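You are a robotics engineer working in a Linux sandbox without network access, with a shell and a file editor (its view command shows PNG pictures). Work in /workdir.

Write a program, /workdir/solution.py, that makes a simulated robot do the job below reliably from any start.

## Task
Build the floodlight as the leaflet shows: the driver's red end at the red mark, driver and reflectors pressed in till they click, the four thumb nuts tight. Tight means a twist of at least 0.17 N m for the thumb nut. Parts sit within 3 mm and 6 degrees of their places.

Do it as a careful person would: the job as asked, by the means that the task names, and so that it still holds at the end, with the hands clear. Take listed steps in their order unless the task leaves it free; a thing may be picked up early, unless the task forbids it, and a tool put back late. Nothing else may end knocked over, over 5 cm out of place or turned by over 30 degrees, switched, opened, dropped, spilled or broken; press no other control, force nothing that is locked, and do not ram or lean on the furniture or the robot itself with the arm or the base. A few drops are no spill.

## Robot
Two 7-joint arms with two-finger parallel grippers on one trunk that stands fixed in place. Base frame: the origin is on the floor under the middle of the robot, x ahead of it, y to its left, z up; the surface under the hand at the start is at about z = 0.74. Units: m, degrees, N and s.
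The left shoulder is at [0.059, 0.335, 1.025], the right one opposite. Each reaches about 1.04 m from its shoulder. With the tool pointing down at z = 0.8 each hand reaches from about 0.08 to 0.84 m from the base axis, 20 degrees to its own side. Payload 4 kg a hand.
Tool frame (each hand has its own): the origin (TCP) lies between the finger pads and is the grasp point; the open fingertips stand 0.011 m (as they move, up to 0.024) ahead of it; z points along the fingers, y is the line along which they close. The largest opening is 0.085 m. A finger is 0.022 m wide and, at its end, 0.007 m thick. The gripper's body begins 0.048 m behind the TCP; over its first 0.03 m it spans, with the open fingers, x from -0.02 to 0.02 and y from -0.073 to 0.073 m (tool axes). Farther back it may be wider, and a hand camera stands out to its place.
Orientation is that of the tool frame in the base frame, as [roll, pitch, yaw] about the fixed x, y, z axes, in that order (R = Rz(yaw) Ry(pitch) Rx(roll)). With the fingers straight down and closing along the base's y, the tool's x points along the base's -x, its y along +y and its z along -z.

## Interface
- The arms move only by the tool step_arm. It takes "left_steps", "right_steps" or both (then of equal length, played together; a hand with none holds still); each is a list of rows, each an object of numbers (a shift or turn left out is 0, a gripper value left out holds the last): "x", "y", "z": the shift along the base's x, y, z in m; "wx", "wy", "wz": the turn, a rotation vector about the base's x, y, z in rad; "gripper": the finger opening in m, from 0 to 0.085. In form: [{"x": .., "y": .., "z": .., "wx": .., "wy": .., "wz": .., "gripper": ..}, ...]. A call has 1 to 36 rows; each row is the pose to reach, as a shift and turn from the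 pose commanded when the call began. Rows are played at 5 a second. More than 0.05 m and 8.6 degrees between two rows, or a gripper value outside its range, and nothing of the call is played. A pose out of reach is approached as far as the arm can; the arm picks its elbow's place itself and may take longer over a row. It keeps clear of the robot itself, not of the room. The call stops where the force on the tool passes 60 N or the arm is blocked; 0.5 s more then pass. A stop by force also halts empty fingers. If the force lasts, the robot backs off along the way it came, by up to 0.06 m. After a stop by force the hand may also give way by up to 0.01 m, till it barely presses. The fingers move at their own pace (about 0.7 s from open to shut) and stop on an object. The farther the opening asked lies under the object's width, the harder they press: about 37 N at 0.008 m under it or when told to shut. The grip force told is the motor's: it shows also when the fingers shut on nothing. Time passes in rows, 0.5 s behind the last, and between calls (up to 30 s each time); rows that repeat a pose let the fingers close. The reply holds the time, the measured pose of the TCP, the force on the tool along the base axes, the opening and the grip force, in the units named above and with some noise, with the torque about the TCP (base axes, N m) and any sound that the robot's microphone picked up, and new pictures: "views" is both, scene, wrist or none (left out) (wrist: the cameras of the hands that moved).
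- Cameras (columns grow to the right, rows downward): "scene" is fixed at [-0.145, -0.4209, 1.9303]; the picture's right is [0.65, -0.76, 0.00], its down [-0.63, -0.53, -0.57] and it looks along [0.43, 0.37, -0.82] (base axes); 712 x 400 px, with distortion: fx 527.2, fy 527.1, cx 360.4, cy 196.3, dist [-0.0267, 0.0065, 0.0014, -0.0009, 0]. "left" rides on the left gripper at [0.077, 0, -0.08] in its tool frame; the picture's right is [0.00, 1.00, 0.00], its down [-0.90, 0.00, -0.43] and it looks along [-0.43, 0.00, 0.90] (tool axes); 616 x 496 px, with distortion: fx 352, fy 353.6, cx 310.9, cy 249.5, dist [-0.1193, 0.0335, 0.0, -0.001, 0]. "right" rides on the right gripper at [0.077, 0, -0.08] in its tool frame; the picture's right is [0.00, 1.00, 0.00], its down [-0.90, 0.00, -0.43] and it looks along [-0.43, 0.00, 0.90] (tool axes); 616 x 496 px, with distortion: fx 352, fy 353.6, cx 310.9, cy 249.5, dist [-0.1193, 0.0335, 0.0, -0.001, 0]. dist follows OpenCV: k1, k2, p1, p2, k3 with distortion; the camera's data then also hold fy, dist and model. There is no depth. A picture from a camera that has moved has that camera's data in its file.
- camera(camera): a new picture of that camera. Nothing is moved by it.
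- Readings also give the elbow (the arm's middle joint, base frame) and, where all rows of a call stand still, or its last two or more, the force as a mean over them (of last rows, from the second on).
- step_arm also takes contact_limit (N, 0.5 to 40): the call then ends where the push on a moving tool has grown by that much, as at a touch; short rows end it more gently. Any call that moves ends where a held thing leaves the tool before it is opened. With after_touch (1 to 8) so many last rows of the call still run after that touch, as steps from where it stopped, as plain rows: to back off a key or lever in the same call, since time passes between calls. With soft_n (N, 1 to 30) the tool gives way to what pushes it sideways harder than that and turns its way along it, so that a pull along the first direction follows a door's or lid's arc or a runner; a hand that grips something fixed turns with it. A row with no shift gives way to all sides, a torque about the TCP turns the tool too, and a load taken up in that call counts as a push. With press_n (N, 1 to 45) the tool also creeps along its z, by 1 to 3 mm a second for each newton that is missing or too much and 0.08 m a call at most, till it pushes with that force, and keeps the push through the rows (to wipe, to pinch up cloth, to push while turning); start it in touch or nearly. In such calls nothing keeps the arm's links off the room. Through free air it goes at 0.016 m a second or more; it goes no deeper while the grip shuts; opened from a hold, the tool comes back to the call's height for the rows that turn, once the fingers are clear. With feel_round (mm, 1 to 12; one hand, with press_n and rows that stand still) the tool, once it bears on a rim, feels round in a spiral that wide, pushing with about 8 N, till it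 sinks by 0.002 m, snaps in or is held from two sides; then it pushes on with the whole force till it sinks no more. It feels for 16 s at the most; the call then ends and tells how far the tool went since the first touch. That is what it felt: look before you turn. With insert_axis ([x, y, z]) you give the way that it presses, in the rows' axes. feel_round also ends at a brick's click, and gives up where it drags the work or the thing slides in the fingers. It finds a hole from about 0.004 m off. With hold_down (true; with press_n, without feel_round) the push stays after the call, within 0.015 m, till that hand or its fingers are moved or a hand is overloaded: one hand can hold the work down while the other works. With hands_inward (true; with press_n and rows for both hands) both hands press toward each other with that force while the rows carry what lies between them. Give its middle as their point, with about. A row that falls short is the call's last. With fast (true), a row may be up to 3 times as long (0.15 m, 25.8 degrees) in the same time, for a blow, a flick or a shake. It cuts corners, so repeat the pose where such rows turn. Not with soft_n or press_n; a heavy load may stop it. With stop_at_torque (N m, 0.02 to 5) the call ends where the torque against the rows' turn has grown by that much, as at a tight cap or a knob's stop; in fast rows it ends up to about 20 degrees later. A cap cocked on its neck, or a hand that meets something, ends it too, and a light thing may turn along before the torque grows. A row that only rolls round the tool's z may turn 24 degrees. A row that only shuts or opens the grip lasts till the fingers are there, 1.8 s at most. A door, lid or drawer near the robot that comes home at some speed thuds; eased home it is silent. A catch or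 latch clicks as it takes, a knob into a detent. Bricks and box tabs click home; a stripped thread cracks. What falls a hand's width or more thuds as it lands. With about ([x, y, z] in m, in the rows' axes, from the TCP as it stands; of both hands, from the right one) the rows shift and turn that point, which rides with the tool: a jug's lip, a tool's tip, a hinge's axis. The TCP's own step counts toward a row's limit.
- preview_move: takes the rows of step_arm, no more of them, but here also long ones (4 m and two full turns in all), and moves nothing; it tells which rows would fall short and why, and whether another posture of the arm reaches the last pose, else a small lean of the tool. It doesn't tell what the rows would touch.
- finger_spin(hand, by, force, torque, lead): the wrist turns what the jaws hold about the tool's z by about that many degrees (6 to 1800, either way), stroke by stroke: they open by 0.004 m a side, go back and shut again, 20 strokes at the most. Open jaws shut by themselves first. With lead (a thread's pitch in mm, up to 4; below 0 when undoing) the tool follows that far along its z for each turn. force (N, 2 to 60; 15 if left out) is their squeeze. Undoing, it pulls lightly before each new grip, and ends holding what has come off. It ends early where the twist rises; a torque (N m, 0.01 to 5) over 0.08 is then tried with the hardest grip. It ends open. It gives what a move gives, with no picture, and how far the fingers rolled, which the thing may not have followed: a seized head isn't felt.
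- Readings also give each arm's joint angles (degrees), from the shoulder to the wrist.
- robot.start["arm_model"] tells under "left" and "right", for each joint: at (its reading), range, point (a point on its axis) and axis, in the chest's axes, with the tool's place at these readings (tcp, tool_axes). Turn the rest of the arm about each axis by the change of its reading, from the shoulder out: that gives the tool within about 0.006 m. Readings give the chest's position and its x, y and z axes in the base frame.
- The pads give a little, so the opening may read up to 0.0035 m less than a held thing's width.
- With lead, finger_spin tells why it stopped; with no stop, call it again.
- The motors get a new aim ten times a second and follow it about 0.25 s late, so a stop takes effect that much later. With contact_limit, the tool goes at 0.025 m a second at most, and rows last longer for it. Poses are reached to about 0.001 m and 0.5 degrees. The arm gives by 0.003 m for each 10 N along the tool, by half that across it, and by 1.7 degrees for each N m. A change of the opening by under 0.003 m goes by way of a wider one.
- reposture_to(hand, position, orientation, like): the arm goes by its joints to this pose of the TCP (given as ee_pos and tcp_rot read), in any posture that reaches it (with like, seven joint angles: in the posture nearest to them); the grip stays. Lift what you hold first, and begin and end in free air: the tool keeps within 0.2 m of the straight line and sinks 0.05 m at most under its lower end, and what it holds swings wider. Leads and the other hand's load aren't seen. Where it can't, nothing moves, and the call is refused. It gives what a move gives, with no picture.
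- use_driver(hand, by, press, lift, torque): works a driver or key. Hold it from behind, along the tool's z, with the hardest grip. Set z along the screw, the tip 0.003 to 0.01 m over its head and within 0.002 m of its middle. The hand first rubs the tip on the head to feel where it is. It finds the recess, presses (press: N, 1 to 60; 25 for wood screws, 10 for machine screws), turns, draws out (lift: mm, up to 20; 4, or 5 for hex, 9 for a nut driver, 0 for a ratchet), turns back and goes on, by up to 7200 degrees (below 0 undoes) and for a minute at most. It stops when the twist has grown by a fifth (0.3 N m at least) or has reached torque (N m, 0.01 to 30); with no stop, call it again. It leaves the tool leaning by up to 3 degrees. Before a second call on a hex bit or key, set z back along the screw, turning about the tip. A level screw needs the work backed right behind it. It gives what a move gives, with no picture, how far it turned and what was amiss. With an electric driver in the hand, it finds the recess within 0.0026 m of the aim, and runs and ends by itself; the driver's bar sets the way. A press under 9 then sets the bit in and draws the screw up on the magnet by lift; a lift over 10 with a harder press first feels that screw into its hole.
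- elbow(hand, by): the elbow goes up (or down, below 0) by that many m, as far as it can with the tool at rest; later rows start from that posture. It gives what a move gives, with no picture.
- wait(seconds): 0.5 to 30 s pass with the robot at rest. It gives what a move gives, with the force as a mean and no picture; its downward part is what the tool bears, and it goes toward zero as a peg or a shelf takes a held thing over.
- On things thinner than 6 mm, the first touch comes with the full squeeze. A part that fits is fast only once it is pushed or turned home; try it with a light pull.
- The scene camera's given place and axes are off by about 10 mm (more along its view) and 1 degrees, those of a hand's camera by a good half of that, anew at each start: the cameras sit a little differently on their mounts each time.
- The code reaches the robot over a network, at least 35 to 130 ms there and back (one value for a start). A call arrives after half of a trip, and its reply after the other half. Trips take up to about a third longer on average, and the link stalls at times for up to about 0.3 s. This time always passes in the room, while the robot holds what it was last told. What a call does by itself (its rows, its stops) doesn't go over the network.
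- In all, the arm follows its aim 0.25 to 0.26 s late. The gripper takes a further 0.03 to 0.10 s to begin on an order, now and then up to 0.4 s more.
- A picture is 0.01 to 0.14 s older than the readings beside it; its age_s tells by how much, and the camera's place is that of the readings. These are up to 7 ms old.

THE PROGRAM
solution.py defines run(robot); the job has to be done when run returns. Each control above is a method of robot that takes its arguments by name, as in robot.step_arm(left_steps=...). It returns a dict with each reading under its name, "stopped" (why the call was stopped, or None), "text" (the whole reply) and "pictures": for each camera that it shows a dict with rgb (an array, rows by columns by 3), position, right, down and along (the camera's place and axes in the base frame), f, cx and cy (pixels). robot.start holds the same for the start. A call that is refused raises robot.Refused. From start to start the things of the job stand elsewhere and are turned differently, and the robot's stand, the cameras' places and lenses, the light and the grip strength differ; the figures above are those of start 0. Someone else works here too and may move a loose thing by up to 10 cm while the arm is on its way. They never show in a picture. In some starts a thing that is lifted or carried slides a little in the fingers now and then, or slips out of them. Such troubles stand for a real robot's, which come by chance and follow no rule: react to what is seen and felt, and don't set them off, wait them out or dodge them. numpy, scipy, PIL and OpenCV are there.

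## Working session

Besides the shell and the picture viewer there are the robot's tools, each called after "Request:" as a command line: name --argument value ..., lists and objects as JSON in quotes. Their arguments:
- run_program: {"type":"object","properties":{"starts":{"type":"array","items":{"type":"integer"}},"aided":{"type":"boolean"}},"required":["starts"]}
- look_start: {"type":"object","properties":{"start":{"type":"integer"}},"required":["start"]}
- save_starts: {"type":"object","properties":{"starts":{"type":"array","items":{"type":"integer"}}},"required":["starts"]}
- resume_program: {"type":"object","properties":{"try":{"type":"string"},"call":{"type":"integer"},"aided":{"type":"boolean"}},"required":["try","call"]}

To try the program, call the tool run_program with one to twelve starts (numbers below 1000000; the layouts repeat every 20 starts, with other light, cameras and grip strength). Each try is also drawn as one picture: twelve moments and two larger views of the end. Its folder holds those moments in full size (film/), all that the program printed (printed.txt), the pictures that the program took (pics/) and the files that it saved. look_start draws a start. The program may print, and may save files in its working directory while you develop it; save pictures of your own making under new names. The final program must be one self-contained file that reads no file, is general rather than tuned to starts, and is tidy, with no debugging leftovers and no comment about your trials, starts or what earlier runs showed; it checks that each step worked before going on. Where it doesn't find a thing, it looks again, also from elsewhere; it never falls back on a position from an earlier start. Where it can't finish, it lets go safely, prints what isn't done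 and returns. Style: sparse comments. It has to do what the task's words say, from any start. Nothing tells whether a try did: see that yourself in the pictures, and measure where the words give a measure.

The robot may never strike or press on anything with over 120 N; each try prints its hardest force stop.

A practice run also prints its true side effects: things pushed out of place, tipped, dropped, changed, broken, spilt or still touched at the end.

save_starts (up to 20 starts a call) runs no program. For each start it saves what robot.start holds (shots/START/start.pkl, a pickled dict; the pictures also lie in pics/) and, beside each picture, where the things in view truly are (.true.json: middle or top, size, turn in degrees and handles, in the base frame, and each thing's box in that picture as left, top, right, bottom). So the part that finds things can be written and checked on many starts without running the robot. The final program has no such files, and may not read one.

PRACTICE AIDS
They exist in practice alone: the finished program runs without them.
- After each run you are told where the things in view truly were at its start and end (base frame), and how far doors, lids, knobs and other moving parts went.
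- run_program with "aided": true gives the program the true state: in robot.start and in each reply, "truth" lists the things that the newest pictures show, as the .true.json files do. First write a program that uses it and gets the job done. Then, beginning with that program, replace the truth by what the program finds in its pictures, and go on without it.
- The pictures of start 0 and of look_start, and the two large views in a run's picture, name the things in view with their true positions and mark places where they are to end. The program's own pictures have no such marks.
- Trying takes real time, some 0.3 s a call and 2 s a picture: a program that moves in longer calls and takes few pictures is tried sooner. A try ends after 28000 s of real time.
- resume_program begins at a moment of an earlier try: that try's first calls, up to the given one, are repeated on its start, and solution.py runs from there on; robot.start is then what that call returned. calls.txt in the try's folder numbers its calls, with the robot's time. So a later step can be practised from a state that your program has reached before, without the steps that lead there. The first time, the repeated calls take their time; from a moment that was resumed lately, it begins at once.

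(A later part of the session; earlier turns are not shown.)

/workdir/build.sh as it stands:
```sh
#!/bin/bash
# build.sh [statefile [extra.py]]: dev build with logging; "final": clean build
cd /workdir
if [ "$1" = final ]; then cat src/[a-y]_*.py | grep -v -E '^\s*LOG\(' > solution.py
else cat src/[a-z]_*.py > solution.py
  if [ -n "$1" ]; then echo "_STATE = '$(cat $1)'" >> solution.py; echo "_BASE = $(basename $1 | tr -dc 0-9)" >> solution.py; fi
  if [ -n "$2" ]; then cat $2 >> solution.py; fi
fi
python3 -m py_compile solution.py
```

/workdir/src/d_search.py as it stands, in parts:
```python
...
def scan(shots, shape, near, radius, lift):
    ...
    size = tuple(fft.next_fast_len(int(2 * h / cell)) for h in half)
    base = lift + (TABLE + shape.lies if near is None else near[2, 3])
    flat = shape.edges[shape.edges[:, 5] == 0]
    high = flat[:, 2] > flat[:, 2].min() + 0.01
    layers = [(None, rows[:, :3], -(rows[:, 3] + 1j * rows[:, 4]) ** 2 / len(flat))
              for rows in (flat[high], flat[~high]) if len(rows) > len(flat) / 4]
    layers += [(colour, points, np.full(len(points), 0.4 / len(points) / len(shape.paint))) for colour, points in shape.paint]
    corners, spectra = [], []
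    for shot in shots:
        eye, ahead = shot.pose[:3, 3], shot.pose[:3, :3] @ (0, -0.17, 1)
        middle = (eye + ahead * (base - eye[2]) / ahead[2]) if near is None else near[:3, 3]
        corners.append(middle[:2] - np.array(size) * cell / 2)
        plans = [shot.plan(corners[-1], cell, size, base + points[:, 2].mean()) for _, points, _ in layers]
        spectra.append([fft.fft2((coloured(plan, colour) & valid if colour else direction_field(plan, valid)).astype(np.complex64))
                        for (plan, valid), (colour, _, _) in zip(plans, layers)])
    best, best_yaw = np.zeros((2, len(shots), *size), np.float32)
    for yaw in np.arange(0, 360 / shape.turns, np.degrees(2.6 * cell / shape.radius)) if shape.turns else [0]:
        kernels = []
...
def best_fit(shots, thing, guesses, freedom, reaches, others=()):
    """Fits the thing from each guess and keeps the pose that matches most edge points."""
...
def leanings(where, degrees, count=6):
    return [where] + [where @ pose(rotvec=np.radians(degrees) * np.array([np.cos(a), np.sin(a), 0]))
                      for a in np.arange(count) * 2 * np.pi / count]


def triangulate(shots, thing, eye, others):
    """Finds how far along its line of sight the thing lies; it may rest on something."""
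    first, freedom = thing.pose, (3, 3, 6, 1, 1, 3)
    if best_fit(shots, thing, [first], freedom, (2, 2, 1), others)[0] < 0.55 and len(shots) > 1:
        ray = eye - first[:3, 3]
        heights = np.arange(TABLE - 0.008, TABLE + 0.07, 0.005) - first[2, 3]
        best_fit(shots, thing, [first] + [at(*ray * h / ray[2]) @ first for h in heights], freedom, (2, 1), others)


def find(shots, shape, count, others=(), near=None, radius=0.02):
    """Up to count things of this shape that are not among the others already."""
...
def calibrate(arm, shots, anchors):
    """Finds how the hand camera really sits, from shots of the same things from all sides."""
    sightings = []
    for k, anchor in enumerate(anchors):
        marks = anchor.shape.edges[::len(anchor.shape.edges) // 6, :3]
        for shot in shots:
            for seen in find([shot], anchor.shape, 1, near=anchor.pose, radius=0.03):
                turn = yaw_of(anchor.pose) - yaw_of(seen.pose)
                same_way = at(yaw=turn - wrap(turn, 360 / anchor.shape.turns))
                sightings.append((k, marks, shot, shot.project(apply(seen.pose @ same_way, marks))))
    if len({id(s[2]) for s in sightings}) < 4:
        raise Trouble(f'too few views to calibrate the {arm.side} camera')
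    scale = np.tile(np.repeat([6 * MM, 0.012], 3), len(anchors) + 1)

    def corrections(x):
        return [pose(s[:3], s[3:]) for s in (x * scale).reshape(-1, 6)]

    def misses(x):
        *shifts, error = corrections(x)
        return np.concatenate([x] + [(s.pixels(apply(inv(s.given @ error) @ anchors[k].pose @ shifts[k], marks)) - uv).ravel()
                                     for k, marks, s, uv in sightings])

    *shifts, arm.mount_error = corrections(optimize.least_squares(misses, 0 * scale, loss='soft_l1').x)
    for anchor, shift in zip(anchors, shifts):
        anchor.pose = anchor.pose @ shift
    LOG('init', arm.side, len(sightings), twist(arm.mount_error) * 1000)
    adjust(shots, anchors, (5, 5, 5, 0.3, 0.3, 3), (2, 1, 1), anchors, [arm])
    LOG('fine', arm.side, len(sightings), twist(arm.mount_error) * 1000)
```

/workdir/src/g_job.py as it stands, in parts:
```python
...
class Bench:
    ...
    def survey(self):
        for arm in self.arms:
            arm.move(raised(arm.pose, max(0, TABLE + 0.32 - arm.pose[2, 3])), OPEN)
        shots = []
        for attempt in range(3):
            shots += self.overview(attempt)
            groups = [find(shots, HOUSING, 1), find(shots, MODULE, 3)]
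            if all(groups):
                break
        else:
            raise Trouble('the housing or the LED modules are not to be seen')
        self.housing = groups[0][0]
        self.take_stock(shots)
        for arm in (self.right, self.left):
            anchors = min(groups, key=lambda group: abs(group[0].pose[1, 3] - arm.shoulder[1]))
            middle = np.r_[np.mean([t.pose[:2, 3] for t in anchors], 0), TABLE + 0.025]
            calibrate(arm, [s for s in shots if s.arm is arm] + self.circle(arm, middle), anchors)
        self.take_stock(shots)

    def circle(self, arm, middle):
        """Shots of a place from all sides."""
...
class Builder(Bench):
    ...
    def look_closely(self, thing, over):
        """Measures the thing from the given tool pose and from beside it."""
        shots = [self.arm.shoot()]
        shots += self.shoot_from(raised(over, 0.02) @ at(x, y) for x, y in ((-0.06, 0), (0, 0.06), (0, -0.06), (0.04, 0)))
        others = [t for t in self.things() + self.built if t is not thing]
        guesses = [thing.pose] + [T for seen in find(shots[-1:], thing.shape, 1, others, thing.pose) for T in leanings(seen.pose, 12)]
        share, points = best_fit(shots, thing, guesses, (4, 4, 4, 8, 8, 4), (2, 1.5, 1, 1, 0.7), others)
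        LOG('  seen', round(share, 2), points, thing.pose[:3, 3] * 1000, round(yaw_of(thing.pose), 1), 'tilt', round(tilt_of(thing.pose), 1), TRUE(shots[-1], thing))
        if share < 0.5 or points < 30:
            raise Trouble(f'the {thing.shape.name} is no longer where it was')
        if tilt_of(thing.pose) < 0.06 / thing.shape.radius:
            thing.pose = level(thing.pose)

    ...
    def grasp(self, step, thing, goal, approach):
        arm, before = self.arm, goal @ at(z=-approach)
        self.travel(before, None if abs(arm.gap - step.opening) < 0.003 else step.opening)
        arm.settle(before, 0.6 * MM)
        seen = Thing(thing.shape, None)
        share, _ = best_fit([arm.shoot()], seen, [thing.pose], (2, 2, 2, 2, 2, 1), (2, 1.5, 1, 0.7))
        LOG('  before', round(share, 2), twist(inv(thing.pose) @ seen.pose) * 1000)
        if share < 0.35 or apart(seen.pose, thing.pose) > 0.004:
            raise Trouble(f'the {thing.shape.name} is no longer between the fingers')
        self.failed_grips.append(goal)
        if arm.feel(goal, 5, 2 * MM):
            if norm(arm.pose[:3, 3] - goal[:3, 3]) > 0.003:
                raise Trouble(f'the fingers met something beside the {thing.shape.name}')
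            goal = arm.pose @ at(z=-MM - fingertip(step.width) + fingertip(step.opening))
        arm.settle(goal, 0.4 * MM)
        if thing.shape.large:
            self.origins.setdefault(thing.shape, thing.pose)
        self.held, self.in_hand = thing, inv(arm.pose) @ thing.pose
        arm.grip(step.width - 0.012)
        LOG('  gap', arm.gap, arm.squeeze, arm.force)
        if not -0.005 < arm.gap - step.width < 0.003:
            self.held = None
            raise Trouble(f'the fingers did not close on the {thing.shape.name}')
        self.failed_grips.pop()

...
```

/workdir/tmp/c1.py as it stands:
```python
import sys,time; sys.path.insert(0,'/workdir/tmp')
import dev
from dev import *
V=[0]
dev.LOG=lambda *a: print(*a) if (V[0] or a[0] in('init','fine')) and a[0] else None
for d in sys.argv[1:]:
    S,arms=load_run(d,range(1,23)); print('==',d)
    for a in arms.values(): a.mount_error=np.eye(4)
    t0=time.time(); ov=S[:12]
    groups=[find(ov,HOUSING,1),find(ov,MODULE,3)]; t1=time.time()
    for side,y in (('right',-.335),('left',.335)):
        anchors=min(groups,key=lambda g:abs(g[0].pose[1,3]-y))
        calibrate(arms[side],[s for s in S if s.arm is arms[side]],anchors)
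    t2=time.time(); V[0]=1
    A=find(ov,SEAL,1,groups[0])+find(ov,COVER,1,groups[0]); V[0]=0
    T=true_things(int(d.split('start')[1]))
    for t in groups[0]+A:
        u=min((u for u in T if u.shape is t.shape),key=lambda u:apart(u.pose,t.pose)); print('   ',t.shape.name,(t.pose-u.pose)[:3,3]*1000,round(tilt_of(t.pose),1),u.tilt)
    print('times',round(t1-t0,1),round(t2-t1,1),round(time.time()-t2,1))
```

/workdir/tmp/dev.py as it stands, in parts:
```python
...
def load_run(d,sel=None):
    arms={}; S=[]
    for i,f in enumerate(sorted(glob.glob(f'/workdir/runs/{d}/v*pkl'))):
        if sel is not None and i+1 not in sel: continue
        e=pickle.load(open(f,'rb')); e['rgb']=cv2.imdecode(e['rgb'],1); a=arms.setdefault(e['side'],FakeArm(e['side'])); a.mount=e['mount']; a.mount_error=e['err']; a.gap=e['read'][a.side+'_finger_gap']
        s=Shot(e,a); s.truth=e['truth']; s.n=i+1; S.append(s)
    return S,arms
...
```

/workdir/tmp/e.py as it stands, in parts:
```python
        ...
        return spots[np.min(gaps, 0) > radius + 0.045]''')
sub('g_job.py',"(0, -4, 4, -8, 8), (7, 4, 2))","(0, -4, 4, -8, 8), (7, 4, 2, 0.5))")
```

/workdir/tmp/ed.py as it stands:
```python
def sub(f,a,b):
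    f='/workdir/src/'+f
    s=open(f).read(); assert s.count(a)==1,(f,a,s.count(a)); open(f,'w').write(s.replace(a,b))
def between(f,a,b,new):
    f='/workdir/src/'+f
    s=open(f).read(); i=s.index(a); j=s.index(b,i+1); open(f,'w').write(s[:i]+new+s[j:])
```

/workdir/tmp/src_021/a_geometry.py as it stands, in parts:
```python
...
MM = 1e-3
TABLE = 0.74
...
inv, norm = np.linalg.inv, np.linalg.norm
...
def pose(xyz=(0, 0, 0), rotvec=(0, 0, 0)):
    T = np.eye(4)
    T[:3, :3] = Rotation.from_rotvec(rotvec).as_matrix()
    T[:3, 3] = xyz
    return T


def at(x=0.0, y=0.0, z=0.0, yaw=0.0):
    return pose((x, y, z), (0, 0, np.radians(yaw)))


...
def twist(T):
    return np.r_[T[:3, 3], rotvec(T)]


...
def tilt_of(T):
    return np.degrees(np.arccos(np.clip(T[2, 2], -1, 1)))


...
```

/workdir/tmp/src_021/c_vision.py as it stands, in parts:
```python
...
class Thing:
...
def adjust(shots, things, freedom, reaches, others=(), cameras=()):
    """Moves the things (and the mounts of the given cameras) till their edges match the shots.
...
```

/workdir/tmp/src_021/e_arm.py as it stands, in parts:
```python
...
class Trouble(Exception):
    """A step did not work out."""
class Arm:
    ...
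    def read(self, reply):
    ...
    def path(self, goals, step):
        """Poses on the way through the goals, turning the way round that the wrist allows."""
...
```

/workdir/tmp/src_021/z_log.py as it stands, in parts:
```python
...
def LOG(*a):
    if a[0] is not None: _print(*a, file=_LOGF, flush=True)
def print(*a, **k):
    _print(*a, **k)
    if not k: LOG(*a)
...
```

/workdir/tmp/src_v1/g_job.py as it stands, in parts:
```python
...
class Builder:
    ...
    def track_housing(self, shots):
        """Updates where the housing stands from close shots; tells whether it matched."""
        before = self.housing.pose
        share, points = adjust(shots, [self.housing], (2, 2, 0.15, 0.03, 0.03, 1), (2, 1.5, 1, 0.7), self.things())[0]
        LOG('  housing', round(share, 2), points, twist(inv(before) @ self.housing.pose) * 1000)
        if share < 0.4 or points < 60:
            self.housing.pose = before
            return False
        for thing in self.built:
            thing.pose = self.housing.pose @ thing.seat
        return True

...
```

View /workdir/tmp/a.png

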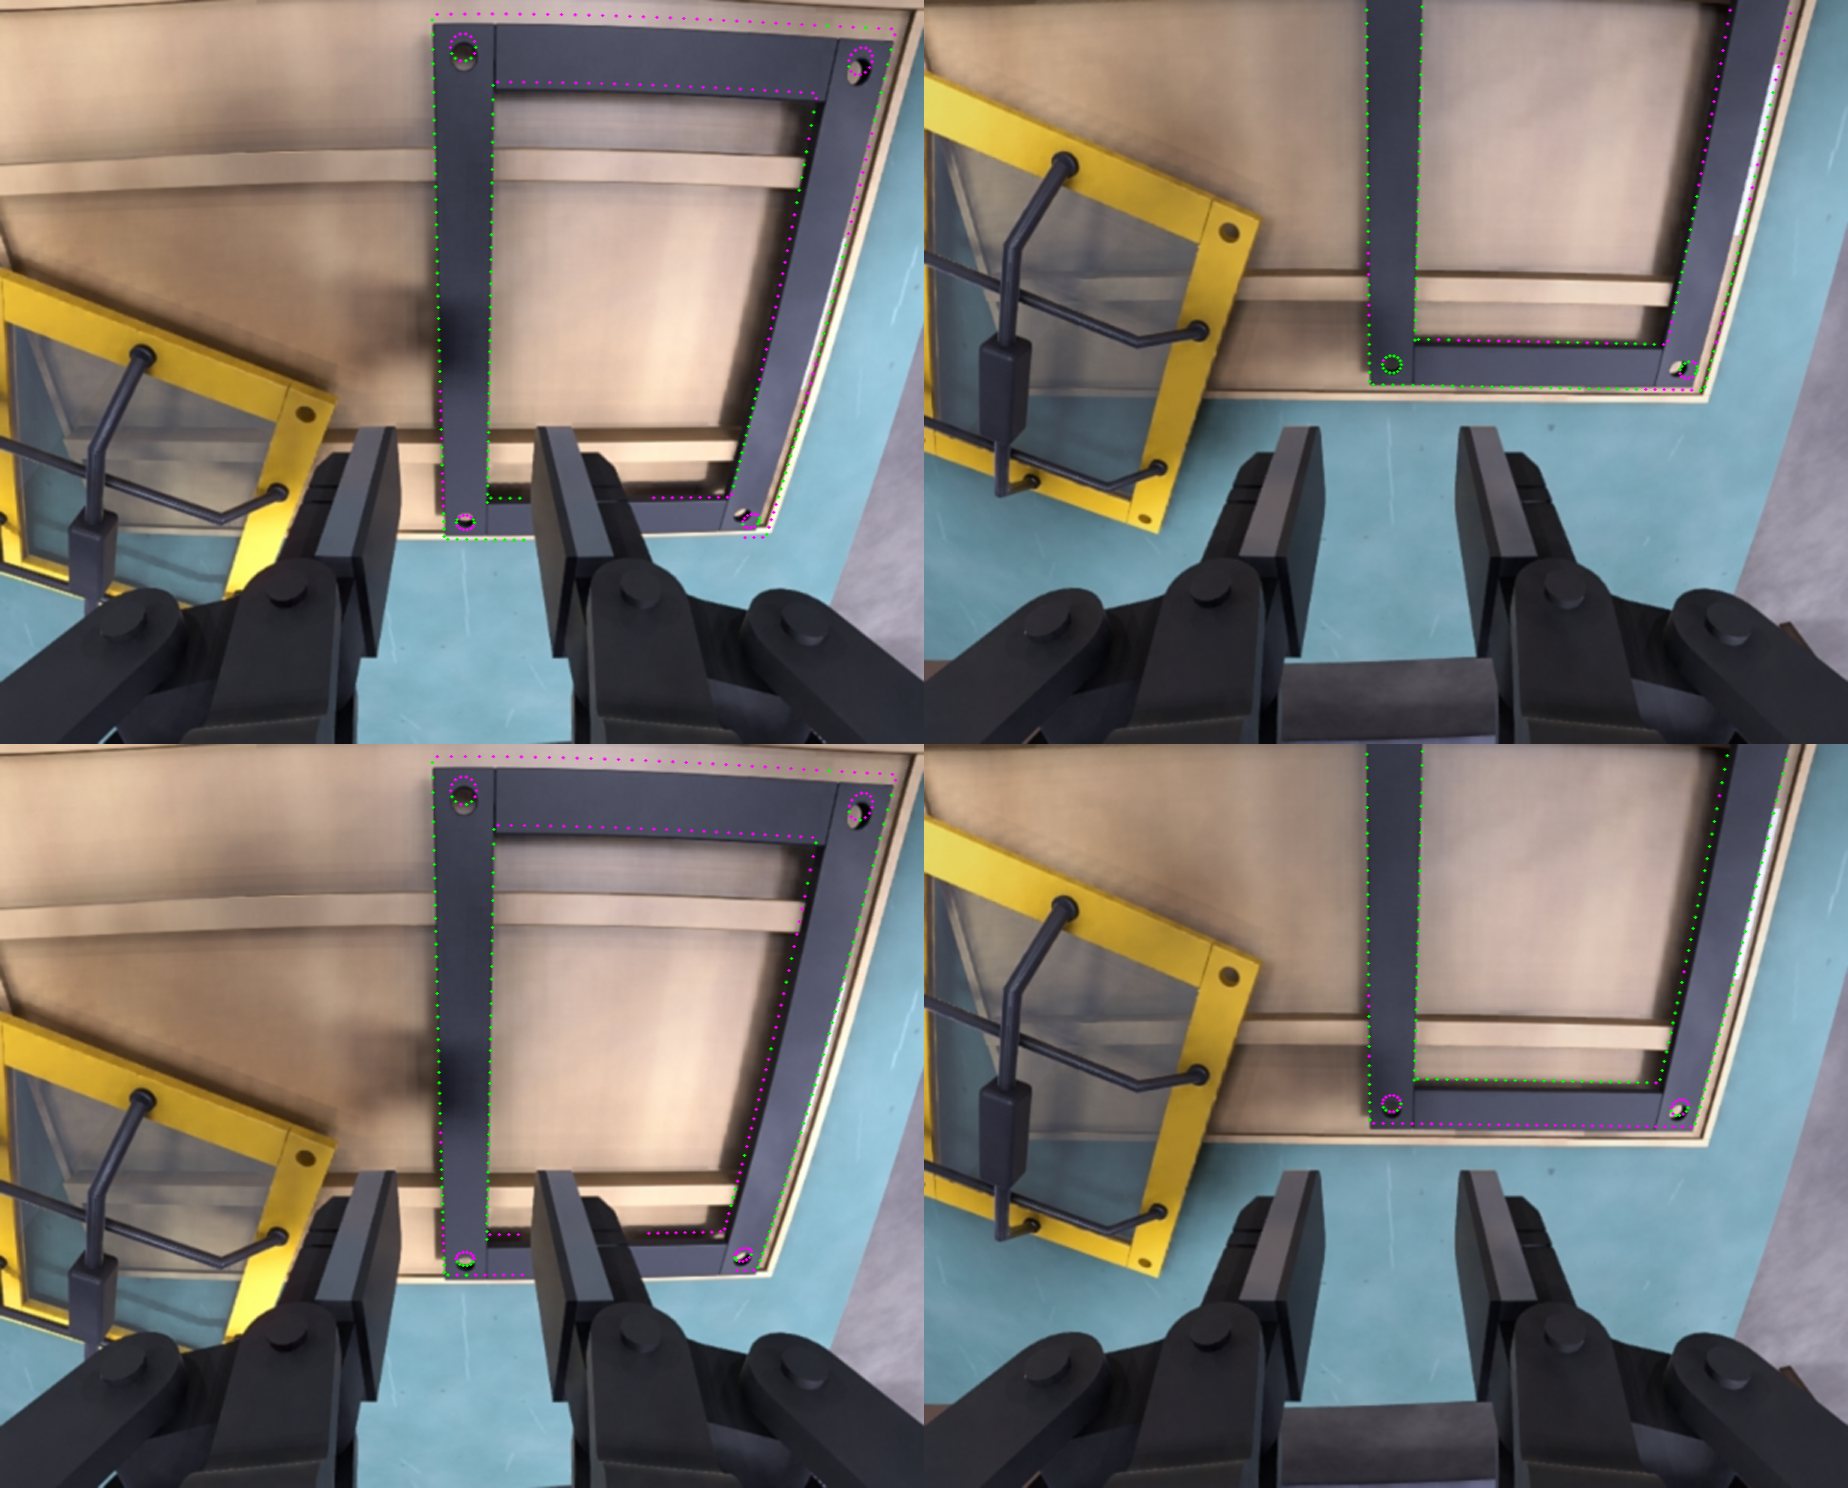

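```bash
cd /workdir && cat > tmp/e1.py <<'E'
import sys; sys.path.insert(0,'/workdir/tmp')
from ed import *
sub('d_search.py','''def triangulate(''','''def polish(shots, thing, others):
    """Shakes a fit loose from neighbouring edges and shadows till it gains no more."""
    nudges = [at(*shift) for shift in np.vstack([np.zeros(3), np.eye(3), -np.eye(3)]) * 3 * MM]
    for side, rise in itertools.product(np.vstack([np.eye(3)[:2], -np.eye(3)[:2]]), (-6 * MM, 6 * MM)):
        hinge = at(*side * thing.shape.size / 2)
        nudges.append(hinge @ pose(rotvec=np.cross(side, (0, 0, rise)) / abs(side @ thing.shape.size)) @ inv(hinge))
    before, share = -1, 0
    while share > before + 0.02:
        before = share
        share, points = best_fit(shots, thing, [thing.pose @ T for T in nudges], (4, 4, 4, 8, 8, 4), (2, 1.5, 1, 1, 0.7), others)
    return share, points


def triangulate(''')
sub('g_job.py','''        LOG('  seen', round''','''        if thing.shape.large:
            share, points = polish(shots, thing, others)
        LOG('  seen', round''')
E
python3 tmp/e1.py; cat > tmp/c2.py <<'E'
import sys,time; sys.path.insert(0,'/workdir/tmp')
import dev
from dev import *
dev.LOG=lambda *a: None
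import base64,zlib,re
def state(f): return pickle.loads(zlib.decompress(base64.b64decode(open(f).read())))
if __name__=='__main__':
  for d in sorted(glob.glob('/workdir/runs/021_*')+glob.glob('/workdir/runs/017_*')):
    d=d.split('/')[-1]; L=open(f'/workdir/runs/{d}/log.txt').read(); out=[]
    for name,key in (('seal frame','SEAL'),('cover','COVER')):
        m=re.search(rf'\n{name} \w+ \S+ call (\d+).*?cand {name} \S+ (\d+).*?seen (\S+) .*?tilt (\S+)',L,re.S)
        if not m: continue
        call,n=int(m[1]),int(m[2])
        S,arms=load_run(d,(n-1,n)); P=[p for k,p in state(f'/workdir/runs/{d}/state{call}.txt')['loose'] if k==key][0]
        t=Thing(globals()[key],P); t0=time.time()
        G=[P]+[T for s in find(S[-1:],t.shape,1,[],P) for T in leanings(s.pose,12)]
        a=best_fit(S,t,G,(4,4,4,8,8,4),(2,1.5,1,1,.7))[0]; ta=tilt_of(t.pose); b=polish(S,t,[])[0]
        out.append(f'{key} was {m[3]}/{m[4]} now {a:.2f}/{ta:.1f} pol {b:.2f}/{tilt_of(t.pose):.1f} z {t.pose[2,3]*1000:.1f} {time.time()-t0:.1f}s')
    if out: print(d,' | '.join(out))
E
python3 tmp/c2.py
```

```text
017_start10 SEAL was 0.67/2.1 now 0.67/2.1 pol 0.83/0.1 z 758.0 2.0s | COVER was 0.89/8.3 now 0.89/8.3 pol 0.89/8.3 z 757.6 1.8s
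017_start12 SEAL was 0.93/0.3 now 0.93/0.3 pol 0.93/0.3 z 757.6 1.5s | COVER was 0.9/1.2 now 0.90/1.2 pol 0.91/1.2 z 756.9 1.6s
017_start13 SEAL was 0.85/0.2 now 0.85/0.2 pol 0.85/0.2 z 756.5 1.6s | COVER was 0.88/1.2 now 0.88/1.2 pol 0.89/1.3 z 756.6 1.5s
017_start14 SEAL was 0.75/0.1 now 0.75/0.1 pol 0.75/0.1 z 758.0 2.5s | COVER was 0.84/1.1 now 0.84/1.1 pol 0.84/1.1 z 757.3 1.6s
017_start15 SEAL was 0.85/0.1 now 0.85/0.1 pol 0.85/0.1 z 757.4 1.5s | COVER was 0.87/0.2 now 0.87/0.2 pol 0.89/0.3 z 757.6 1.5s
017_start3 SEAL was 0.85/2.4 now 0.85/2.8 pol 0.96/0.2 z 758.2 1.7s | COVER was 0.85/0.2 now 0.85/0.2 pol 0.86/0.4 z 757.8 1.9s
017_start5 SEAL was 0.89/0.2 now 0.89/0.2 pol 0.89/0.2 z 757.9 1.8s | COVER was 0.94/7.1 now 0.94/7.1 pol 0.95/7.2 z 754.1 1.6s
017_start6 SEAL was 0.83/0.2 now 0.83/0.2 pol 0.83/0.2 z 758.1 1.3s | COVER was 0.89/4.4 now 0.89/4.4 pol 0.91/4.5 z 757.5 2.0s
017_start8 SEAL was 0.87/0.1 now 0.87/0.1 pol 0.87/0.1 z 757.8 1.8s | COVER was 0.9/0.2 now 0.90/0.2 pol 0.91/0.3 z 757.8 2.9s
021_start22 SEAL was 0.86/0.2 now 0.86/0.2 pol 0.86/0.2 z 757.2 2.1s | COVER was 0.88/0.0 now 0.88/0.0 pol 0.88/0.0 z 757.1 1.7s
021_start23 SEAL was 0.78/2.8 now 0.74/2.3 pol 0.91/0.1 z 757.9 2.9s | COVER was 0.79/0.2 now 0.79/0.2 pol 0.79/0.1 z 758.2 1.8s
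021_start24 SEAL was 0.83/0.1 now 0.83/0.1 pol 0.83/0.1 z 757.4 1.6s | COVER was 0.91/1.1 now 0.91/1.1 pol 0.92/1.0 z 757.0 1.5s
021_start25 SEAL was 0.75/2.2 now 0.75/2.2 pol 0.88/0.1 z 758.0 1.5s | COVER was 0.95/7.1 now 0.95/7.1 pol 0.95/7.1 z 754.1 1.3s
021_start26 SEAL was 0.9/0.2 now 0.90/0.2 pol 0.90/0.2 z 758.4 1.5s | COVER was 0.87/4.4 now 0.87/4.4 pol 0.90/4.4 z 757.6 1.8s
021_start29 SEAL was 0.88/0.2 now 0.88/0.2 pol 0.88/0.2 z 758.0 1.9s | COVER was 0.88/11.0 now 0.88/11.0 pol 0.88/11.0 z 756.2 2.1s
021_start30 SEAL was 0.79/0.1 now 0.79/0.1 pol 0.96/0.1 z 757.8 1.8s | COVER was 0.93/8.4 now 0.93/8.4 pol 0.93/8.4 z 756.8 1.4s
021_start31 SEAL was 0.84/2.4 now 0.93/0.1 pol 0.93/0.1 z 757.2 2.2s | COVER was 0.87/0.0 now 0.87/0.0 pol 0.87/0.1 z 757.0 1.8s
021_start34 SEAL was 0.84/0.0 now 0.84/0.0 pol 0.84/0.0 z 757.9 2.8s | COVER was 0.84/1.2 now 0.84/1.2 pol 0.85/1.1 z 756.9 1.3s
021_start39 SEAL was 0.93/0.1 now 0.93/0.1 pol 0.93/0.1 z 758.4 1.6s | COVER was 0.91/9.0 now 0.91/9.0 pol 0.91/9.0 z 755.0 1.7s
```

```bash
cd /workdir; cat tmp/calls.py; python3 tmp/calls.py 021_start22 346 361; python3 tmp/calls.py 021_start34 105 117; sed -n '/call 87/,/call 162/p' runs/021_start34/log.txt | grep -E "pressed|seated|held|housing" | cut -c1-120; grep -h "pressed 0" runs/021_*/log.txt | awk '{gsub(/\[/," "); gsub(/\]/," "); printf "%.1f ", sqrt($3*$3+$4*$4)}'
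```

```text
import re,ast,numpy as np
def calls(d):
    out=[]
    for l in open(f'/workdir/runs/{d}/calls_full.txt'):
        m=re.match(r'(\d+) ([\d.]+) (\w+) (\w+) (\{.*?\}) (\[.*?\]) (\[.*?\]) (\[.*?\]) (\[.*?\]) (\S+) (\S+) (\[.*?\]) (.*)',l)
        if not m: continue
        g=m.groups(); e=ast.literal_eval
        try: kw=e(g[4])
        except Exception: kw={}
        out.append(dict(n=int(g[0]),t=float(g[1]),k=g[2],side=g[3],kw=kw,pos=np.array(e(g[5])),rot=np.array(e(g[6])),f=np.array(e(g[7])),m=np.array(e(g[8])),gap=float(g[9]),sq=float(g[10]),j=np.array(e(g[11])),rest=g[12]))
    return out
def show(d,a,b):
    np.set_printoptions(suppress=True,linewidth=200)
    for c in calls(d):
        if a<=c['n']<=b: print(c['n'],c['t'],c['k'][:6],c['side'][0],{k[-5:]:v for k,v in c['kw'].items() if k!='hand'},(c['pos']*1000).round(1),c['rot'],c['f'],c['m'][2],round(c['gap']*1000,1),c['sq'],c['rest'][:50].replace('None []',''))
if __name__=='__main__':
    import sys; show(sys.argv[1],int(sys.argv[2]),int(sys.argv[3]))
346 621.4 step_a l {'steps': 3} [405.5 229.7 859.8] [-179.8    0.    10.1] [-0.3  0.4 -2.9] -0.02 13.9 27.1 
348 623.0 step_a l {'steps': 3} [405.6 229.6 851.4] [179.8  -0.3  10.6] [ 0.3  0.7 -3.2] -0.01 13.9 26.3 
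349 624.1 step_a l {'steps': 3} [405.8 228.5 851.4] [180.   -0.2  10.3] [-0.4 -0.9 -3.2] 0.02 13.9 26.7 
350 625.3 step_a l {'steps': 3} [405.  229.3 850.7] [180.   -0.2  10.4] [-0.3  0.7 -3.6] 0.04 13.9 27.1 
351 626.5 step_a l {'steps': 3} [406.5 229.4 850.4] [180.   -0.2  10.3] [-0.1 -0.4 -2.9] -0.01 13.9 26.6 
352 627.7 step_a l {'steps': 3} [405.7 228.8 851.5] [180.   -0.2  10.3] [-0.3 -0.6 -4. ] 0.02 13.9 26.6 
354 629.2 step_a l {'steps': 3} [405.1 229.4 851.3] [179.7   0.2  10.4] [ 0.2  0.3 -3.8] -0.02 13.9 26.6 
355 630.4 step_a l {'steps': 3} [405.9 229.2 851.2] [179.7   0.2  10.3] [ 0.1 -0.4 -2.8] 0.0 13.9 26.9 
356 631.6 step_a l {'steps': 3} [406.1 229.3 851. ] [179.6  -0.5  10.3] [ 0.  -1.  -3.5] 0.03 13.9 26.8 
357 632.8 step_a l {'steps': 3} [405.5 229.7 850.7] [180.   -0.1  10.3] [ 0.8 -0.9 -4.2] -0.02 13.9 26.7 
358 634.8 step_a l {'steps': 21, 'limit': 4} [405.2 230.  847.6] [180.   -0.1  10.4] [ 0.5  0.1 -3.1] -0.04 13.9 27.1 stopped in row 7 (left hand): the force on the too
359 636.5 step_a l {'steps': 6, 'ess_n': 5} [405.6 229.9 847.5] [180.   -0.1  10.4] [0.5 0.3 3.1] -0.08 13.9 27.0 
361 640.5 step_a l {'steps': 6, 'ess_n': 10, 'round': 3} [408.7 230.3 842. ] [-180.     2.7   10. ] [ 2.4  0.1 -1.2] 0.07 13.9 26.8 stopped in row 6 (left hand): it sank and bears ag
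106 217.9 step_a l {'steps': 3} [527.8 205.9 797.6] [-179.9   -0.3  -25. ] [ 0.3  0.3 -0.4] 0.01 40.0 41.7 
107 219.1 step_a l {'steps': 3} [527.9 205.8 796.9] [179.7   0.  -25. ] [-0.4 -0.4 -2.2] 0.01 40.0 41.6 
108 220.3 step_a l {'steps': 3} [528.  205.8 797. ] [179.7   0.  -25. ] [-0.5  0.1 -1.2] -0.01 40.0 42.0 
109 221.4 step_a l {'steps': 3} [527.5 206.7 796.7] [179.7  -0.7 -25. ] [ 0.1  0.5 -1.9] 0.0 40.0 41.9 
110 222.6 step_a l {'steps': 3} [527.9 206.6 796.9] [179.7   0.  -25. ] [-0.1  0.7 -0.7] -0.03 40.0 41.8 
112 223.9 step_a l {'steps': 3} [527.1 205.3 797.5] [-179.9   -0.3  -25. ] [ 0.3  0.2 -0.8] -0.01 40.0 41.5 
113 225.1 step_a l {'steps': 3} [527.6 206.7 797.1] [179.4  -0.3 -25. ] [-0.1  0.1 -1.6] -0.06 40.0 41.4 
114 227.2 step_a l {'steps': 19, 'limit': 4} [527.4 207.5 793.6] [179.4  -0.3 -25. ] [ 0.   0.4 -0.5] 0.0 40.0 41.6 stopped in row 8 (left hand): the force on the too
115 228.9 step_a l {'steps': 6, 'ess_n': 5} [527.4 207.4 793.6] [179.5  -0.4 -25. ] [-3.9  0.4  3.8] -0.05 40.0 41.4 
117 233.6 step_a l {'steps': 6, 'ess_n': 10, 'round': 3} [527.4 206.4 782.5] [179.6  -0.5 -24.9] [-0.7  0.6 -0.4] -0.02 40.0 41.9 stopped in row 6 (left hand): it sank and bears ag
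  held 35 1.0 [ 0.9  0.1 -0.5 -0.   2.3  5.3] 
  held 36 0.95 [ 0.3 -0.  -0.3 -0.7 -4.3  2.1] 
  housing 0.81 290 [-1.3 -0.3  0.2  0.1  0.1  0.3]
  held 37 0.96 [ 0.   0.  -0.1  0.2 -1.8  0.8] 
  housing 0.82 242 [-0.2 -0.4  0.1  0.   0.1 -1.1]
  held 38 0.97 [-0.   0.   0.   0.2  0.1 -0.4] 
  housing 0.83 234 [0.1 0.1 0.2 0.  0.2 0.2]
  held 39 0.95 [ 0.   0.  -0.  -0.4 -0.2 -1.2] 
  housing 0.81 222 [-0.2  0.1  0.  -0.   0.   0.2]
  pressed 0 [-0.5 -0.8 10.6  3.1  2.1 -3.2] [-3.9  0.4  3.8] 0
  !! 117 stopped in row 6 (left hand): it sank and bears again, or is held from two sides; the commanded pose is now the
  held 40 0.82 [-0.  -0.   0.1 -0.1 -0.4  0.8] 
  housing 0.78 170 [-0.4 -0.2 -0.2  0.   0.1 -3.2]
  pressed 5 [-0.3  0.2 -0.3  1.   3.5  2.3] [-0.7  0.6 -0.4] 0
  housing 0.89 359 [-0.  0.  0.  0.  0. -0.]
  seated 0.95 106 [-0.6  0.   0.4 -3.5 -4.2  2.7] 
  held 45 0.97 [ 0.4 -0.1 -0.2 -1.7 -1.3  7.4] 
  held 46 0.98 [ 0.2 -0.1 -0.2 -1.  -5.9  0.1] 
  housing 0.81 444 [-0.2  0.2 -0.2 -0.1  0.1  1.2]
  held 47 0.98 [ 0.1 -0.  -0.2 -0.5  1.4 -0. ] 
  housing 0.78 365 [ 0.3 -0.2  0.3 -0.2  0.1 -1.8]
  held 48 0.98 [ 0.  -0.  -0.1 -0.1  0.1  0.3] 
  housing 0.78 327 [-0.1 -0.   0.2 -0.1  0.1 -1.1]
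  held 49 0.97 [ 0.   0.  -0.   0.2 -0.1 -0.6] 
  housing 0.78 319 [-0.1  0.1 -0.  -0.1  0.1  0.1]
  pressed 0 [-2.1 -0.6 11.3 -2.5  0.5 -4.5] [-0.1  0.1  2.7] 0
  !! 156 stopped in row 6 (left hand): it sank and bears again, or is held from two sides; the commanded pose is now the
  held 50 0.82 [-0.  -0.   0.1 -1.2 -2.   0.7] 
  housing 0.8 286 [0.1 0.1 0.2 0.  1.2 0.1]
  pressed 5 [ 0.2 -0.6 -0.8  5.4 -4.3  3.2] [0.  0.2 0.2] 0
  housing 0.82 469 [-0.1 -0.1 -0.3 -0.1 -0.1  1.2]
  seated 0.96 107 [-0.1 -0.6 -0.4  0.8 -5.6  0.1] 
1.2 0.3 0.6 0.7 1.1 0.4 0.8 1.0 1.8 0.8 0.0 1.1 0.2 0.7 0.4 1.6 0.5 1.0 0.4 0.2 0.8 0.6 0.7 0.4 1.2 0.9 0.8 0.9 0.1 0.3 0.4 0.9 0.1 0.1 0.1 1.5 1.1 0.7 0.9 0.9 0.6 1.0 0.9 0.2 0.8 0.9 1.2 0.7 0.8 1.1 0.5 0.4 0.1 0.8 1.1 1.1 0.3 0.6 0.6 0.1 3.7 0.4 0.8 0.8 0.2 0.6 0.3 0.9 0.2 0.2 0.2 1.1 1.0 0.2 0.9 2.2 0.3 0.5 1.0 0.2 0.9 0.4 0.1 0.6 0.4 0.8 0.1 0.3 0.6 0.4 0.9 
```

```bash
cd /workdir && grep "pressed 0" runs/021_*/log.txt | awk '{l=$0; gsub(/\[/," "); gsub(/\]/," "); if (sqrt($4*$4+$5*$5)>1.4) print l}'; sed -n '/call 322/,/call 393/p' runs/021_start25/log.txt | grep -v -E "cand|stage" | cut -c1-140; python3 tmp/calls.py 021_start25 338 351
```

```text
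runs/021_start22/log.txt:  pressed 0 [ 0.6 -1.7 12.7 -3.5 -4.6  0.3] [0.5 0.3 3.1] 0
runs/021_start23/log.txt:  pressed 0 [-1.6  0.3  2.5  1.2  0.2 -1.4] [-4.  -1.7 10.8] 1
runs/021_start25/log.txt:  pressed 0 [  0.2  -1.5  17.1  -5.8 -10.3   3.1] [-0.6 -0.4  5.1] 0
runs/021_start30/log.txt:  pressed 0 [ -3.6   0.8   6.4  -5.3 -91.1   2.9] [-1.1 -1.1 11.9] 1
runs/021_start34/log.txt:  pressed 0 [-2.1 -0.6 11.3 -2.5  0.5 -4.5] [-0.1  0.1  2.7] 0
seal frame left 0.25 call 322
  grasp cost 0.25 wind 52 room 0.018
  seen 0.93 492 [387.2 505.2 757.8] 85.4 tilt 0.1 
  grasp cost 0.25 wind 52 room 0.018
  before 0.91 [ 0.  -0.1  0.6 -4.5  0.2  0.1]
  gap 0.018 28.9 [ 0.1 -0.1 -0.3]
  held 104 0.97 [ -0.1   0.1   0.8   5.  -10.8   0.1] 
  held 105 0.85 [ 0.1 -0.   0.3  1.3  3.5  0.5] 
  housing 0.85 438 [-0.4  0.   0.1 -0.1 -0.2 -1.9]
  held 106 0.83 [-0.1  0.1 -0.3 -1.8 -5.1 -0.9] 
  housing 0.82 368 [ 0.2  0.2  0.2  0.1 -0.1 -0.5]
  held 107 0.95 [-0.1  0.1 -0.3 -1.7 -5.1 -0.1] 
  housing 0.81 334 [-0.1 -0.   0.1 -0.1 -0.1 -0.1]
  held 108 0.93 [-0.   0.  -0.1 -0.5 -4.1  0.4] 
  housing 0.8 322 [-0.  -0.   0.2  0.  -0.  -0.2]
  pressed 0 [  0.2  -1.5  17.1  -5.8 -10.3   3.1] [-0.6 -0.4  5.1] 0
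  !! 350 stopped in row 6 (left hand): it sank and bears again, or is held from two sides; the commanded pose is now the measured one ['the 
  held 109 0.8 [ -0.7   0.    0.    0.  -12.5   2.3] 
  housing 0.82 224 [ 0.  -0.5  0.2  0.1  0.3  3.1]
  pressed 5 [ -2.1   0.8  -0.4 -15.7  -8.5  -1.1] [ 0.1 -0.9  0.3] 0
  housing 0.85 431 [ 0.2  0.3 -0.2 -0.1 -0.  -2.5]
  seated 0.64 155 [ 0.7 -0.9 -0.3  2.3 -2.8  0.6] 
cover left 0.29 call 356
  grasp cost 0.29 wind 37 room 0.073
  seen 0.95 522 [599.1 569.5 754.1] 60.6 tilt 7.1 
  grasp cost 0.29 wind 37 room 0.073
  before 0.74 [ 0.2 -0.   0.3 -0.1  0.2  0.8]
  gap 0.0141 28.5 [ 0.  -1.3  1.4]
  held 114 0.83 [ 0.4  0.   0.2 -6.   3.2 -0. ] 
  held 115 0.88 [ 0.1  0.1 -0.  -1.6  0.4  0.4] 
  housing 0.61 405 [-0.3  0.2 -0.3  0.  -0.   0.3]
  held 116 0.85 [-0.   0.  -0.  -0.2  0.6  0.2] 
  housing 0.55 285 [ 0.  -0.1  0.  -0.1 -0.1  0.7]
  held 117 0.81 [ 0.  -0.   0.1 -0.1 -0.2  0.2] 
  housing 0.57 291 [ 0.3 -0.1  0.1 -0.  -0.1 -0.9]
  held 118 0.86 [  1.4  -0.2   0.1  -4.5 -47.1  -0.4] 
  housing 0.55 260 [ 0.   0.2 -0.  -0.  -0.1  0.8]
  pressed 0 [  0.4  -1.    8.3  -5.2 -51.7  -4.6] [ 0.2 -2.7  2. ] 0
  !! 387 stopped in row 6 (left hand): it sank and bears again, or is held from two sides; the commanded pose is now the measured one ['the 
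  held 119 0.84 [ 0.2  0.   0.2  0.1 -8.  -0.4] 
  housing 0.54 262 [-0.2  0.1 -0.1 -0.1 -0.  -1.9]
  pressed 5 [-0.8  0.9  0.1 -5.3  0.1  3.6] [-0.2  1.1 -3.1] 0
  housing 0.58 336 [ 0.4 -0.2 -0.  -0.  -0.1  2. ]
  seated 0.91 265 [ 0.9 -0.3  0.2  1.6 -1.6  2. ] 
thumb nut right 0.01 call 393
338 561.3 step_a l {'steps': 5} [435.7 222.  837.5] [-179.6    0.1 -111.2] [ 0.2  0.8 -0.1] -0.01 18.0 29.1 
340 562.8 step_a l {'steps': 4} [436.4 221.5 828.5] [ 179.9   -0.3 -110.7] [ 0.4 -0.2 -0.6] -0.01 18.0 28.8 
341 564.0 step_a l {'steps': 3} [436.6 221.6 828.2] [-179.9   -0.1 -111. ] [ 0.3 -0.1 -0.5] 0.02 18.0 28.8 
343 565.3 step_a l {'steps': 3} [436.6 221.7 828.9] [-179.9   -0.1 -111. ] [ 0.8 -0.4  0.3] -0.03 18.0 28.5 
344 566.5 step_a l {'steps': 3} [437.  221.4 829.4] [ 179.6   -0.5 -111. ] [ 0.2 -0.1 -0.3] -0.01 18.0 28.5 
345 567.7 step_a l {'steps': 3} [436.4 222.3 829.1] [ 179.9   -0.8 -111. ] [-0.2 -0.7 -0.9] 0.01 18.0 28.6 
346 568.9 step_a l {'steps': 3} [436.9 221.8 828.4] [-179.8   -0.4 -111. ] [ 0.   0.5 -0.6] -0.02 18.0 29.2 
347 570.6 step_a l {'steps': 27, 'limit': 4} [437.2 221.8 825.3] [-179.8   -0.4 -111. ] [ 0.9  0.5 -0.5] -0.02 18.0 28.4 stopped in row 6 (left hand): the force on the too
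348 572.4 step_a l {'steps': 6, 'ess_n': 5} [437.4 221.6 824.8] [-179.7   -0.1 -110.9] [-0.6 -0.4  5.1] -0.07 18.0 28.6 
350 577.9 step_a l {'steps': 6, 'ess_n': 10, 'round': 3} [434.3 221.3 806.8] [-179.2   -0.9 -111.1] [ 0.1 -0.9  0.3] 0.05 18.0 28.8 stopped in row 6 (left hand): it sank and bears ag
```

```bash
cd /workdir && grep -v -E "cand" runs/021_start30/log.txt | grep -B9 -A3 "91.1" | cut -c1-140; grep -v -E "cand|stage" runs/021_start23/log.txt | grep -B3 -A3 "pressed 0 \[-1.6  0.3  2.5" | cut -c1-140; grep -h seated runs/021_*/log.txt | awk '{l=$0; gsub(/\[/," "); gsub(/\]/," "); if (sqrt($4*$4+$5*$5)>1.2||$6>1||$6<-1) print l}'
```

```text
     stage 0.74 [ 0.   0.  -0.   0.7  1.1 -0. ]
  held 74 0.74 [ 0.   0.  -0.   0.7  1.1 -0. ] 
  housing 0.8 395 [-0.   0.2  0.   0.  -0.4 -0.7]
  !! 239 stopped in row 7 (right hand): the force on the tool changed by as much as was asked; the commanded pose now lies on the row's line
     stage 0.6 [-0.2  0.   0.  -0.3 -1.3  0. ]
     stage 0.51 [ 0.1  0.2  0.1 -0.8 -3.4 -0. ]
     stage 0.8 [ -0.7   0.1   1.9   1.3 -96.9   2.8]
  held 75 0.8 [ -0.7   0.1   1.9   1.3 -96.9   2.8] 
  housing 0.78 389 [ 0.   0.   0.1  0.  -0.5  0.2]
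  pressed 0 [ -3.6   0.8   6.4  -5.3 -91.1   2.9] [-1.1 -1.1 11.9] 1
  housing 0.89 596 [-0.1  0.1 -0.1  0.  -0.2  1.3]
  seated 0.93 67 [ 1.2  0.6  0.2 -1.7 -7.3  0. ] 
reflector left 0.09 call 246
  !! 265 stopped in row 8 (left hand): the force on the tool changed by as much as was asked; the commanded pose now lies on the row's line,
  held 90 0.72 [ 0.1 -0.  -0.  -0.3  1.3  0. ] 
  housing 0.7 351 [-0.1  0.1  0.1  0.1  0.1 -0.8]
  pressed 0 [-1.6  0.3  2.5  1.2  0.2 -1.4] [-4.  -1.7 10.8] 1
  housing 0.84 615 [-0.4 -0.1 -0.2 -0.   0.1  0.2]
  seated 1.0 72 [-0.3 -0.   0.2  3.  -1.7  0. ] 
reflector right 0.13 call 272
  seated 0.89 264 [ 0.9 -0.8  0.2  0.7 -4.1  0.2] 
  seated 0.93 67 [ 1.2  0.6  0.2 -1.7 -7.3  0. ] 
```

```bash
cd /workdir && cat > tmp/e1.py <<'E'
import sys; sys.path.insert(0,'/workdir/tmp')
from ed import *
sub('d_search.py','''    """Finds how the hand camera really sits, from shots of the same things from all sides."""''','''    """Finds how the hand camera really sits, from shots of the same things from all sides; tells whether it could."""''')
sub('d_search.py','''        raise Trouble(f'too few views to calibrate the {arm.side} camera')
''','''        return False
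''')
sub('d_search.py','''    adjust(shots, anchors, (5, 5, 5, 0.3, 0.3, 3), (2, 1, 1), anchors, [arm])
    LOG('fine', arm.side, len(sightings), twist(arm.mount_error) * 1000)
''','''    matches = adjust(shots, anchors, (5, 5, 5, 0.3, 0.3, 3), (2, 1, 1), anchors, [arm])
    LOG('fine', arm.side, len(sightings), twist(arm.mount_error) * 1000, [round(m[0], 2) for m in matches])
    return max(matches)[0] > 0.65
''')
sub('g_job.py','''            anchors = min(groups, key=lambda group: abs(group[0].pose[1, 3] - arm.shoulder[1]))
            middle = np.r_[np.mean([t.pose[:2, 3] for t in anchors], 0), TABLE + 0.025]
            calibrate(arm, [s for s in shots if s.arm is arm] + self.circle(arm, middle), anchors)
''','''            own = [s for s in shots if s.arm is arm]
            for anchors in sorted(groups, key=lambda group: abs(group[0].pose[1, 3] - arm.shoulder[1])):
                own += self.circle(arm, np.r_[np.mean([t.pose[:2, 3] for t in anchors], 0), TABLE + 0.025])
                if calibrate(arm, own, anchors):
                    break
            else:
                raise Trouble(f'the {arm.side} camera could not be calibrated')
''')
E
python3 tmp/e1.py; sed -i 's/    t2=time.time(); V\[0\]=1/    continue/' tmp/c1.py; (python3 tmp/c1.py 021_start{22,24,25,26,29,30,31,34,39} > tmp/o1.txt & python3 tmp/c1.py 017_start{2,3,5,6,7,8,10,11,12,13,14,15} > tmp/o2.txt; wait); cat tmp/o1.txt tmp/o2.txt | grep -v init | sed 's/np.float64//g' | paste - - - | cut -c1-210
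```

```text
== 021_start22	fine right 26 [ 4.97  0.51 -6.43  4.16  2.01 12.06] [(0.91), (0.92), (0.91)]	fine left 9 [ 0.17  3.26 -0.79 -3.06 -6.55  2.37] [(0.93)]
== 021_start24	fine right 25 [ 2.65  3.56 -3.56  5.81  4.25  0.28] [(0.92), (0.97), (0.96)]	fine left 9 [-0.02 -5.37 12.82 -2.09  7.82 10.75] [(0.94)]
== 021_start25	fine right 22 [ 3.66  1.46  3.   -3.89  2.52 -5.03] [(0.9), (0.97), (0.92)]	fine left 9 [ 0.75  5.68 17.6  -8.36 -3.83 -0.9 ] [(0.93)]
== 021_start26	fine right 25 [ 1.77  1.91  2.29 -5.55  7.01 -6.39] [(0.93), (0.91), (0.96)]	fine left 9 [ 2.37  0.58 -6.79  3.04  6.16  4.67] [(0.92)]
== 021_start29	fine right 22 [-1.98 -0.53 -3.76 -8.56  0.78 -5.12] [(0.86), (0.87), (0.81)]	fine left 7 [ -1.32  -0.18 -10.34   0.29  11.11  -4.25] [(0.94)]
== 021_start30	fine right 27 [ 3.28  6.38 -5.55 -4.79  0.69 -7.59] [(0.93), (0.95), (0.92)]	fine left 9 [ 1.68  2.19 -2.09 -0.83 -2.79  2.24] [(0.94)]
== 021_start31	fine right 27 [-2.63 -3.13 -1.69  0.3   8.01 -1.67] [(0.92), (0.94), (0.87)]	fine left 7 [-0.45  3.94 -0.66 -7.73  3.7   6.57] [(0.93)]
== 021_start34	fine right 23 [ 2.23  3.96  6.11 -1.27  4.06 -2.14] [(0.91), (0.95), (0.93)]	fine left 9 [ -2.    -2.91  -1.86  -1.64  14.59 -10.91] [(0.93)]
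== 021_start39	fine right 25 [ 4.33  2.33 -8.64 -2.64  7.05 10.48] [(0.88), (0.91), (0.89)]	fine left 9 [ -2.84  -8.69   1.42  -5.85   5.06 -10.22] [(0.94)]
== 017_start2	fine right 22 [ -2.96  -8.58 -13.64  -7.39   3.93  14.86] [(0.9), (0.93), (0.91)]	fine left 9 [ 2.99  3.35 11.78 -5.81 -1.88 -0.83] [(0.94)]
== 017_start3	fine right 24 [ 5.41 -1.24 11.98  2.32 -9.86 -0.91] [(0.87), (0.93), (0.89)]	fine left 9 [-0.67  7.33 -0.97  4.69 13.51 -5.79] [(0.95)]
== 017_start5	fine right 25 [ 1.79  5.41 -3.35 -8.3  -2.88  3.04] [(0.89), (0.92), (0.91)]	fine left 9 [ 1.79 -5.36 -8.22 10.66  1.1   2.13] [(0.89)]
== 017_start6	fine right 26 [ 4.39  3.52  0.2  -6.93  5.48 -8.14] [(0.95), (0.94), (0.97)]	fine left 9 [-0.14  2.43 -6.81 -5.67  1.34  0.82] [(0.93)]
== 017_start7	fine right 29 [-4.89  0.45 -1.88 -3.96  6.3  -7.64] [(0.96), (0.94), (0.95)]	fine left 7 [-6.14  1.04 -1.48 -0.17 -0.15 -4.36] [(0.92)]
== 017_start8	fine right 30 [ 1.85  1.44 -1.65 -4.83  0.34 -3.43] [(0.85), (0.93), (0.91)]	fine left 7 [ -4.12  -5.3   -7.79   9.59  -3.93 -10.49] [(0.95)]
== 017_start10	fine right 27 [ 2.13  1.07 -4.24 -2.79 -1.88 -7.2 ] [(0.89), (0.92), (0.88)]	fine left 9 [  1.89   2.09  12.14 -10.88  -7.42   5.07] [(0.94)]
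== 017_start11	fine right 27 [-3.99 -3.92 -1.57  2.92  1.46  2.51] [(0.9), (0.88), (0.85)]	fine left 7 [-4.1  -5.48 -2.13 -1.51 -3.84  9.09] [(0.93)]
== 017_start12	fine right 25 [ 0.93 -3.46 -4.74 -1.23 -3.39  9.28] [(0.89), (0.93), (0.87)]	fine left 9 [  2.33  -6.66  -6.51   2.36   3.73 -16.44] [(0.93)]
== 017_start13	fine right 24 [ -0.5   -2.33 -10.96   0.66  -4.8    3.29] [(0.91), (0.92), (0.94)]	fine left 9 [  2.72  -0.18   8.11 -10.38   4.     3.45] [(0.92)]
== 017_start14	fine right 22 [ 3.4  -2.09  3.99 -5.13  1.22  2.22] [(0.91), (0.97), (0.96)]	fine left 9 [-4.83  8.03  3.48  8.22  4.53  4.69] [(0.91)]
== 017_start15	fine right 30 [  4.79   2.71  -6.97  -2.53   4.73 -13.84] [(0.92), (0.89), (0.92)]	fine left 7 [-0.49 -2.4   3.8  -2.08 -1.5  -0.49] [(0.93)]
```

```bash
cd /workdir && cat > tmp/e1.py <<'E'
import sys; sys.path.insert(0,'/workdir/tmp')
from ed import *
sub('d_search.py','''        for shot in shots:
            for seen in find([shot], anchor.shape, 1, near=anchor.pose, radius=0.03):''','''        near = at(*anchor.pose[:2, 3], TABLE + anchor.shape.lies)
        for shot in shots:
            for seen in find([shot], anchor.shape, 1, near=near, radius=0.035):''')
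E
python3 tmp/e1.py; python3 tmp/c1.py 021_start{25,27,28} 017_start2 | grep -v init | sed 's/np.float64//g' | paste - - - | cut -c1-210; ./build.sh
```

```text
== 021_start25	fine right 23 [ 3.67  1.47  3.   -3.85  2.51 -4.97] [(0.9), (0.97), (0.92)]	fine left 9 [ 0.75  5.68 17.61 -8.35 -3.84 -0.9 ] [(0.93)]
== 021_start27	fine right 26 [ 0.95 -1.3  10.85 -2.45 -0.83  4.02] [(0.9), (0.86), (0.84)]	fine left 7 [-1.48 -3.53 -9.01 17.8   1.8   3.03] [(0.89)]
== 021_start28	fine right 29 [ 6.67  4.07 -6.01  3.13  0.08 12.93] [(0.82), (0.87), (0.82)]	fine left 7 [ 0.14  2.78  4.24 -2.6  -0.3   3.66] [(0.94)]
== 017_start2	fine right 25 [ -2.97  -8.59 -13.57  -7.4    3.99  14.85] [(0.9), (0.93), (0.91)]	fine left 9 [ 3.    3.35 11.77 -5.82 -1.89 -0.83] [(0.94)]
```

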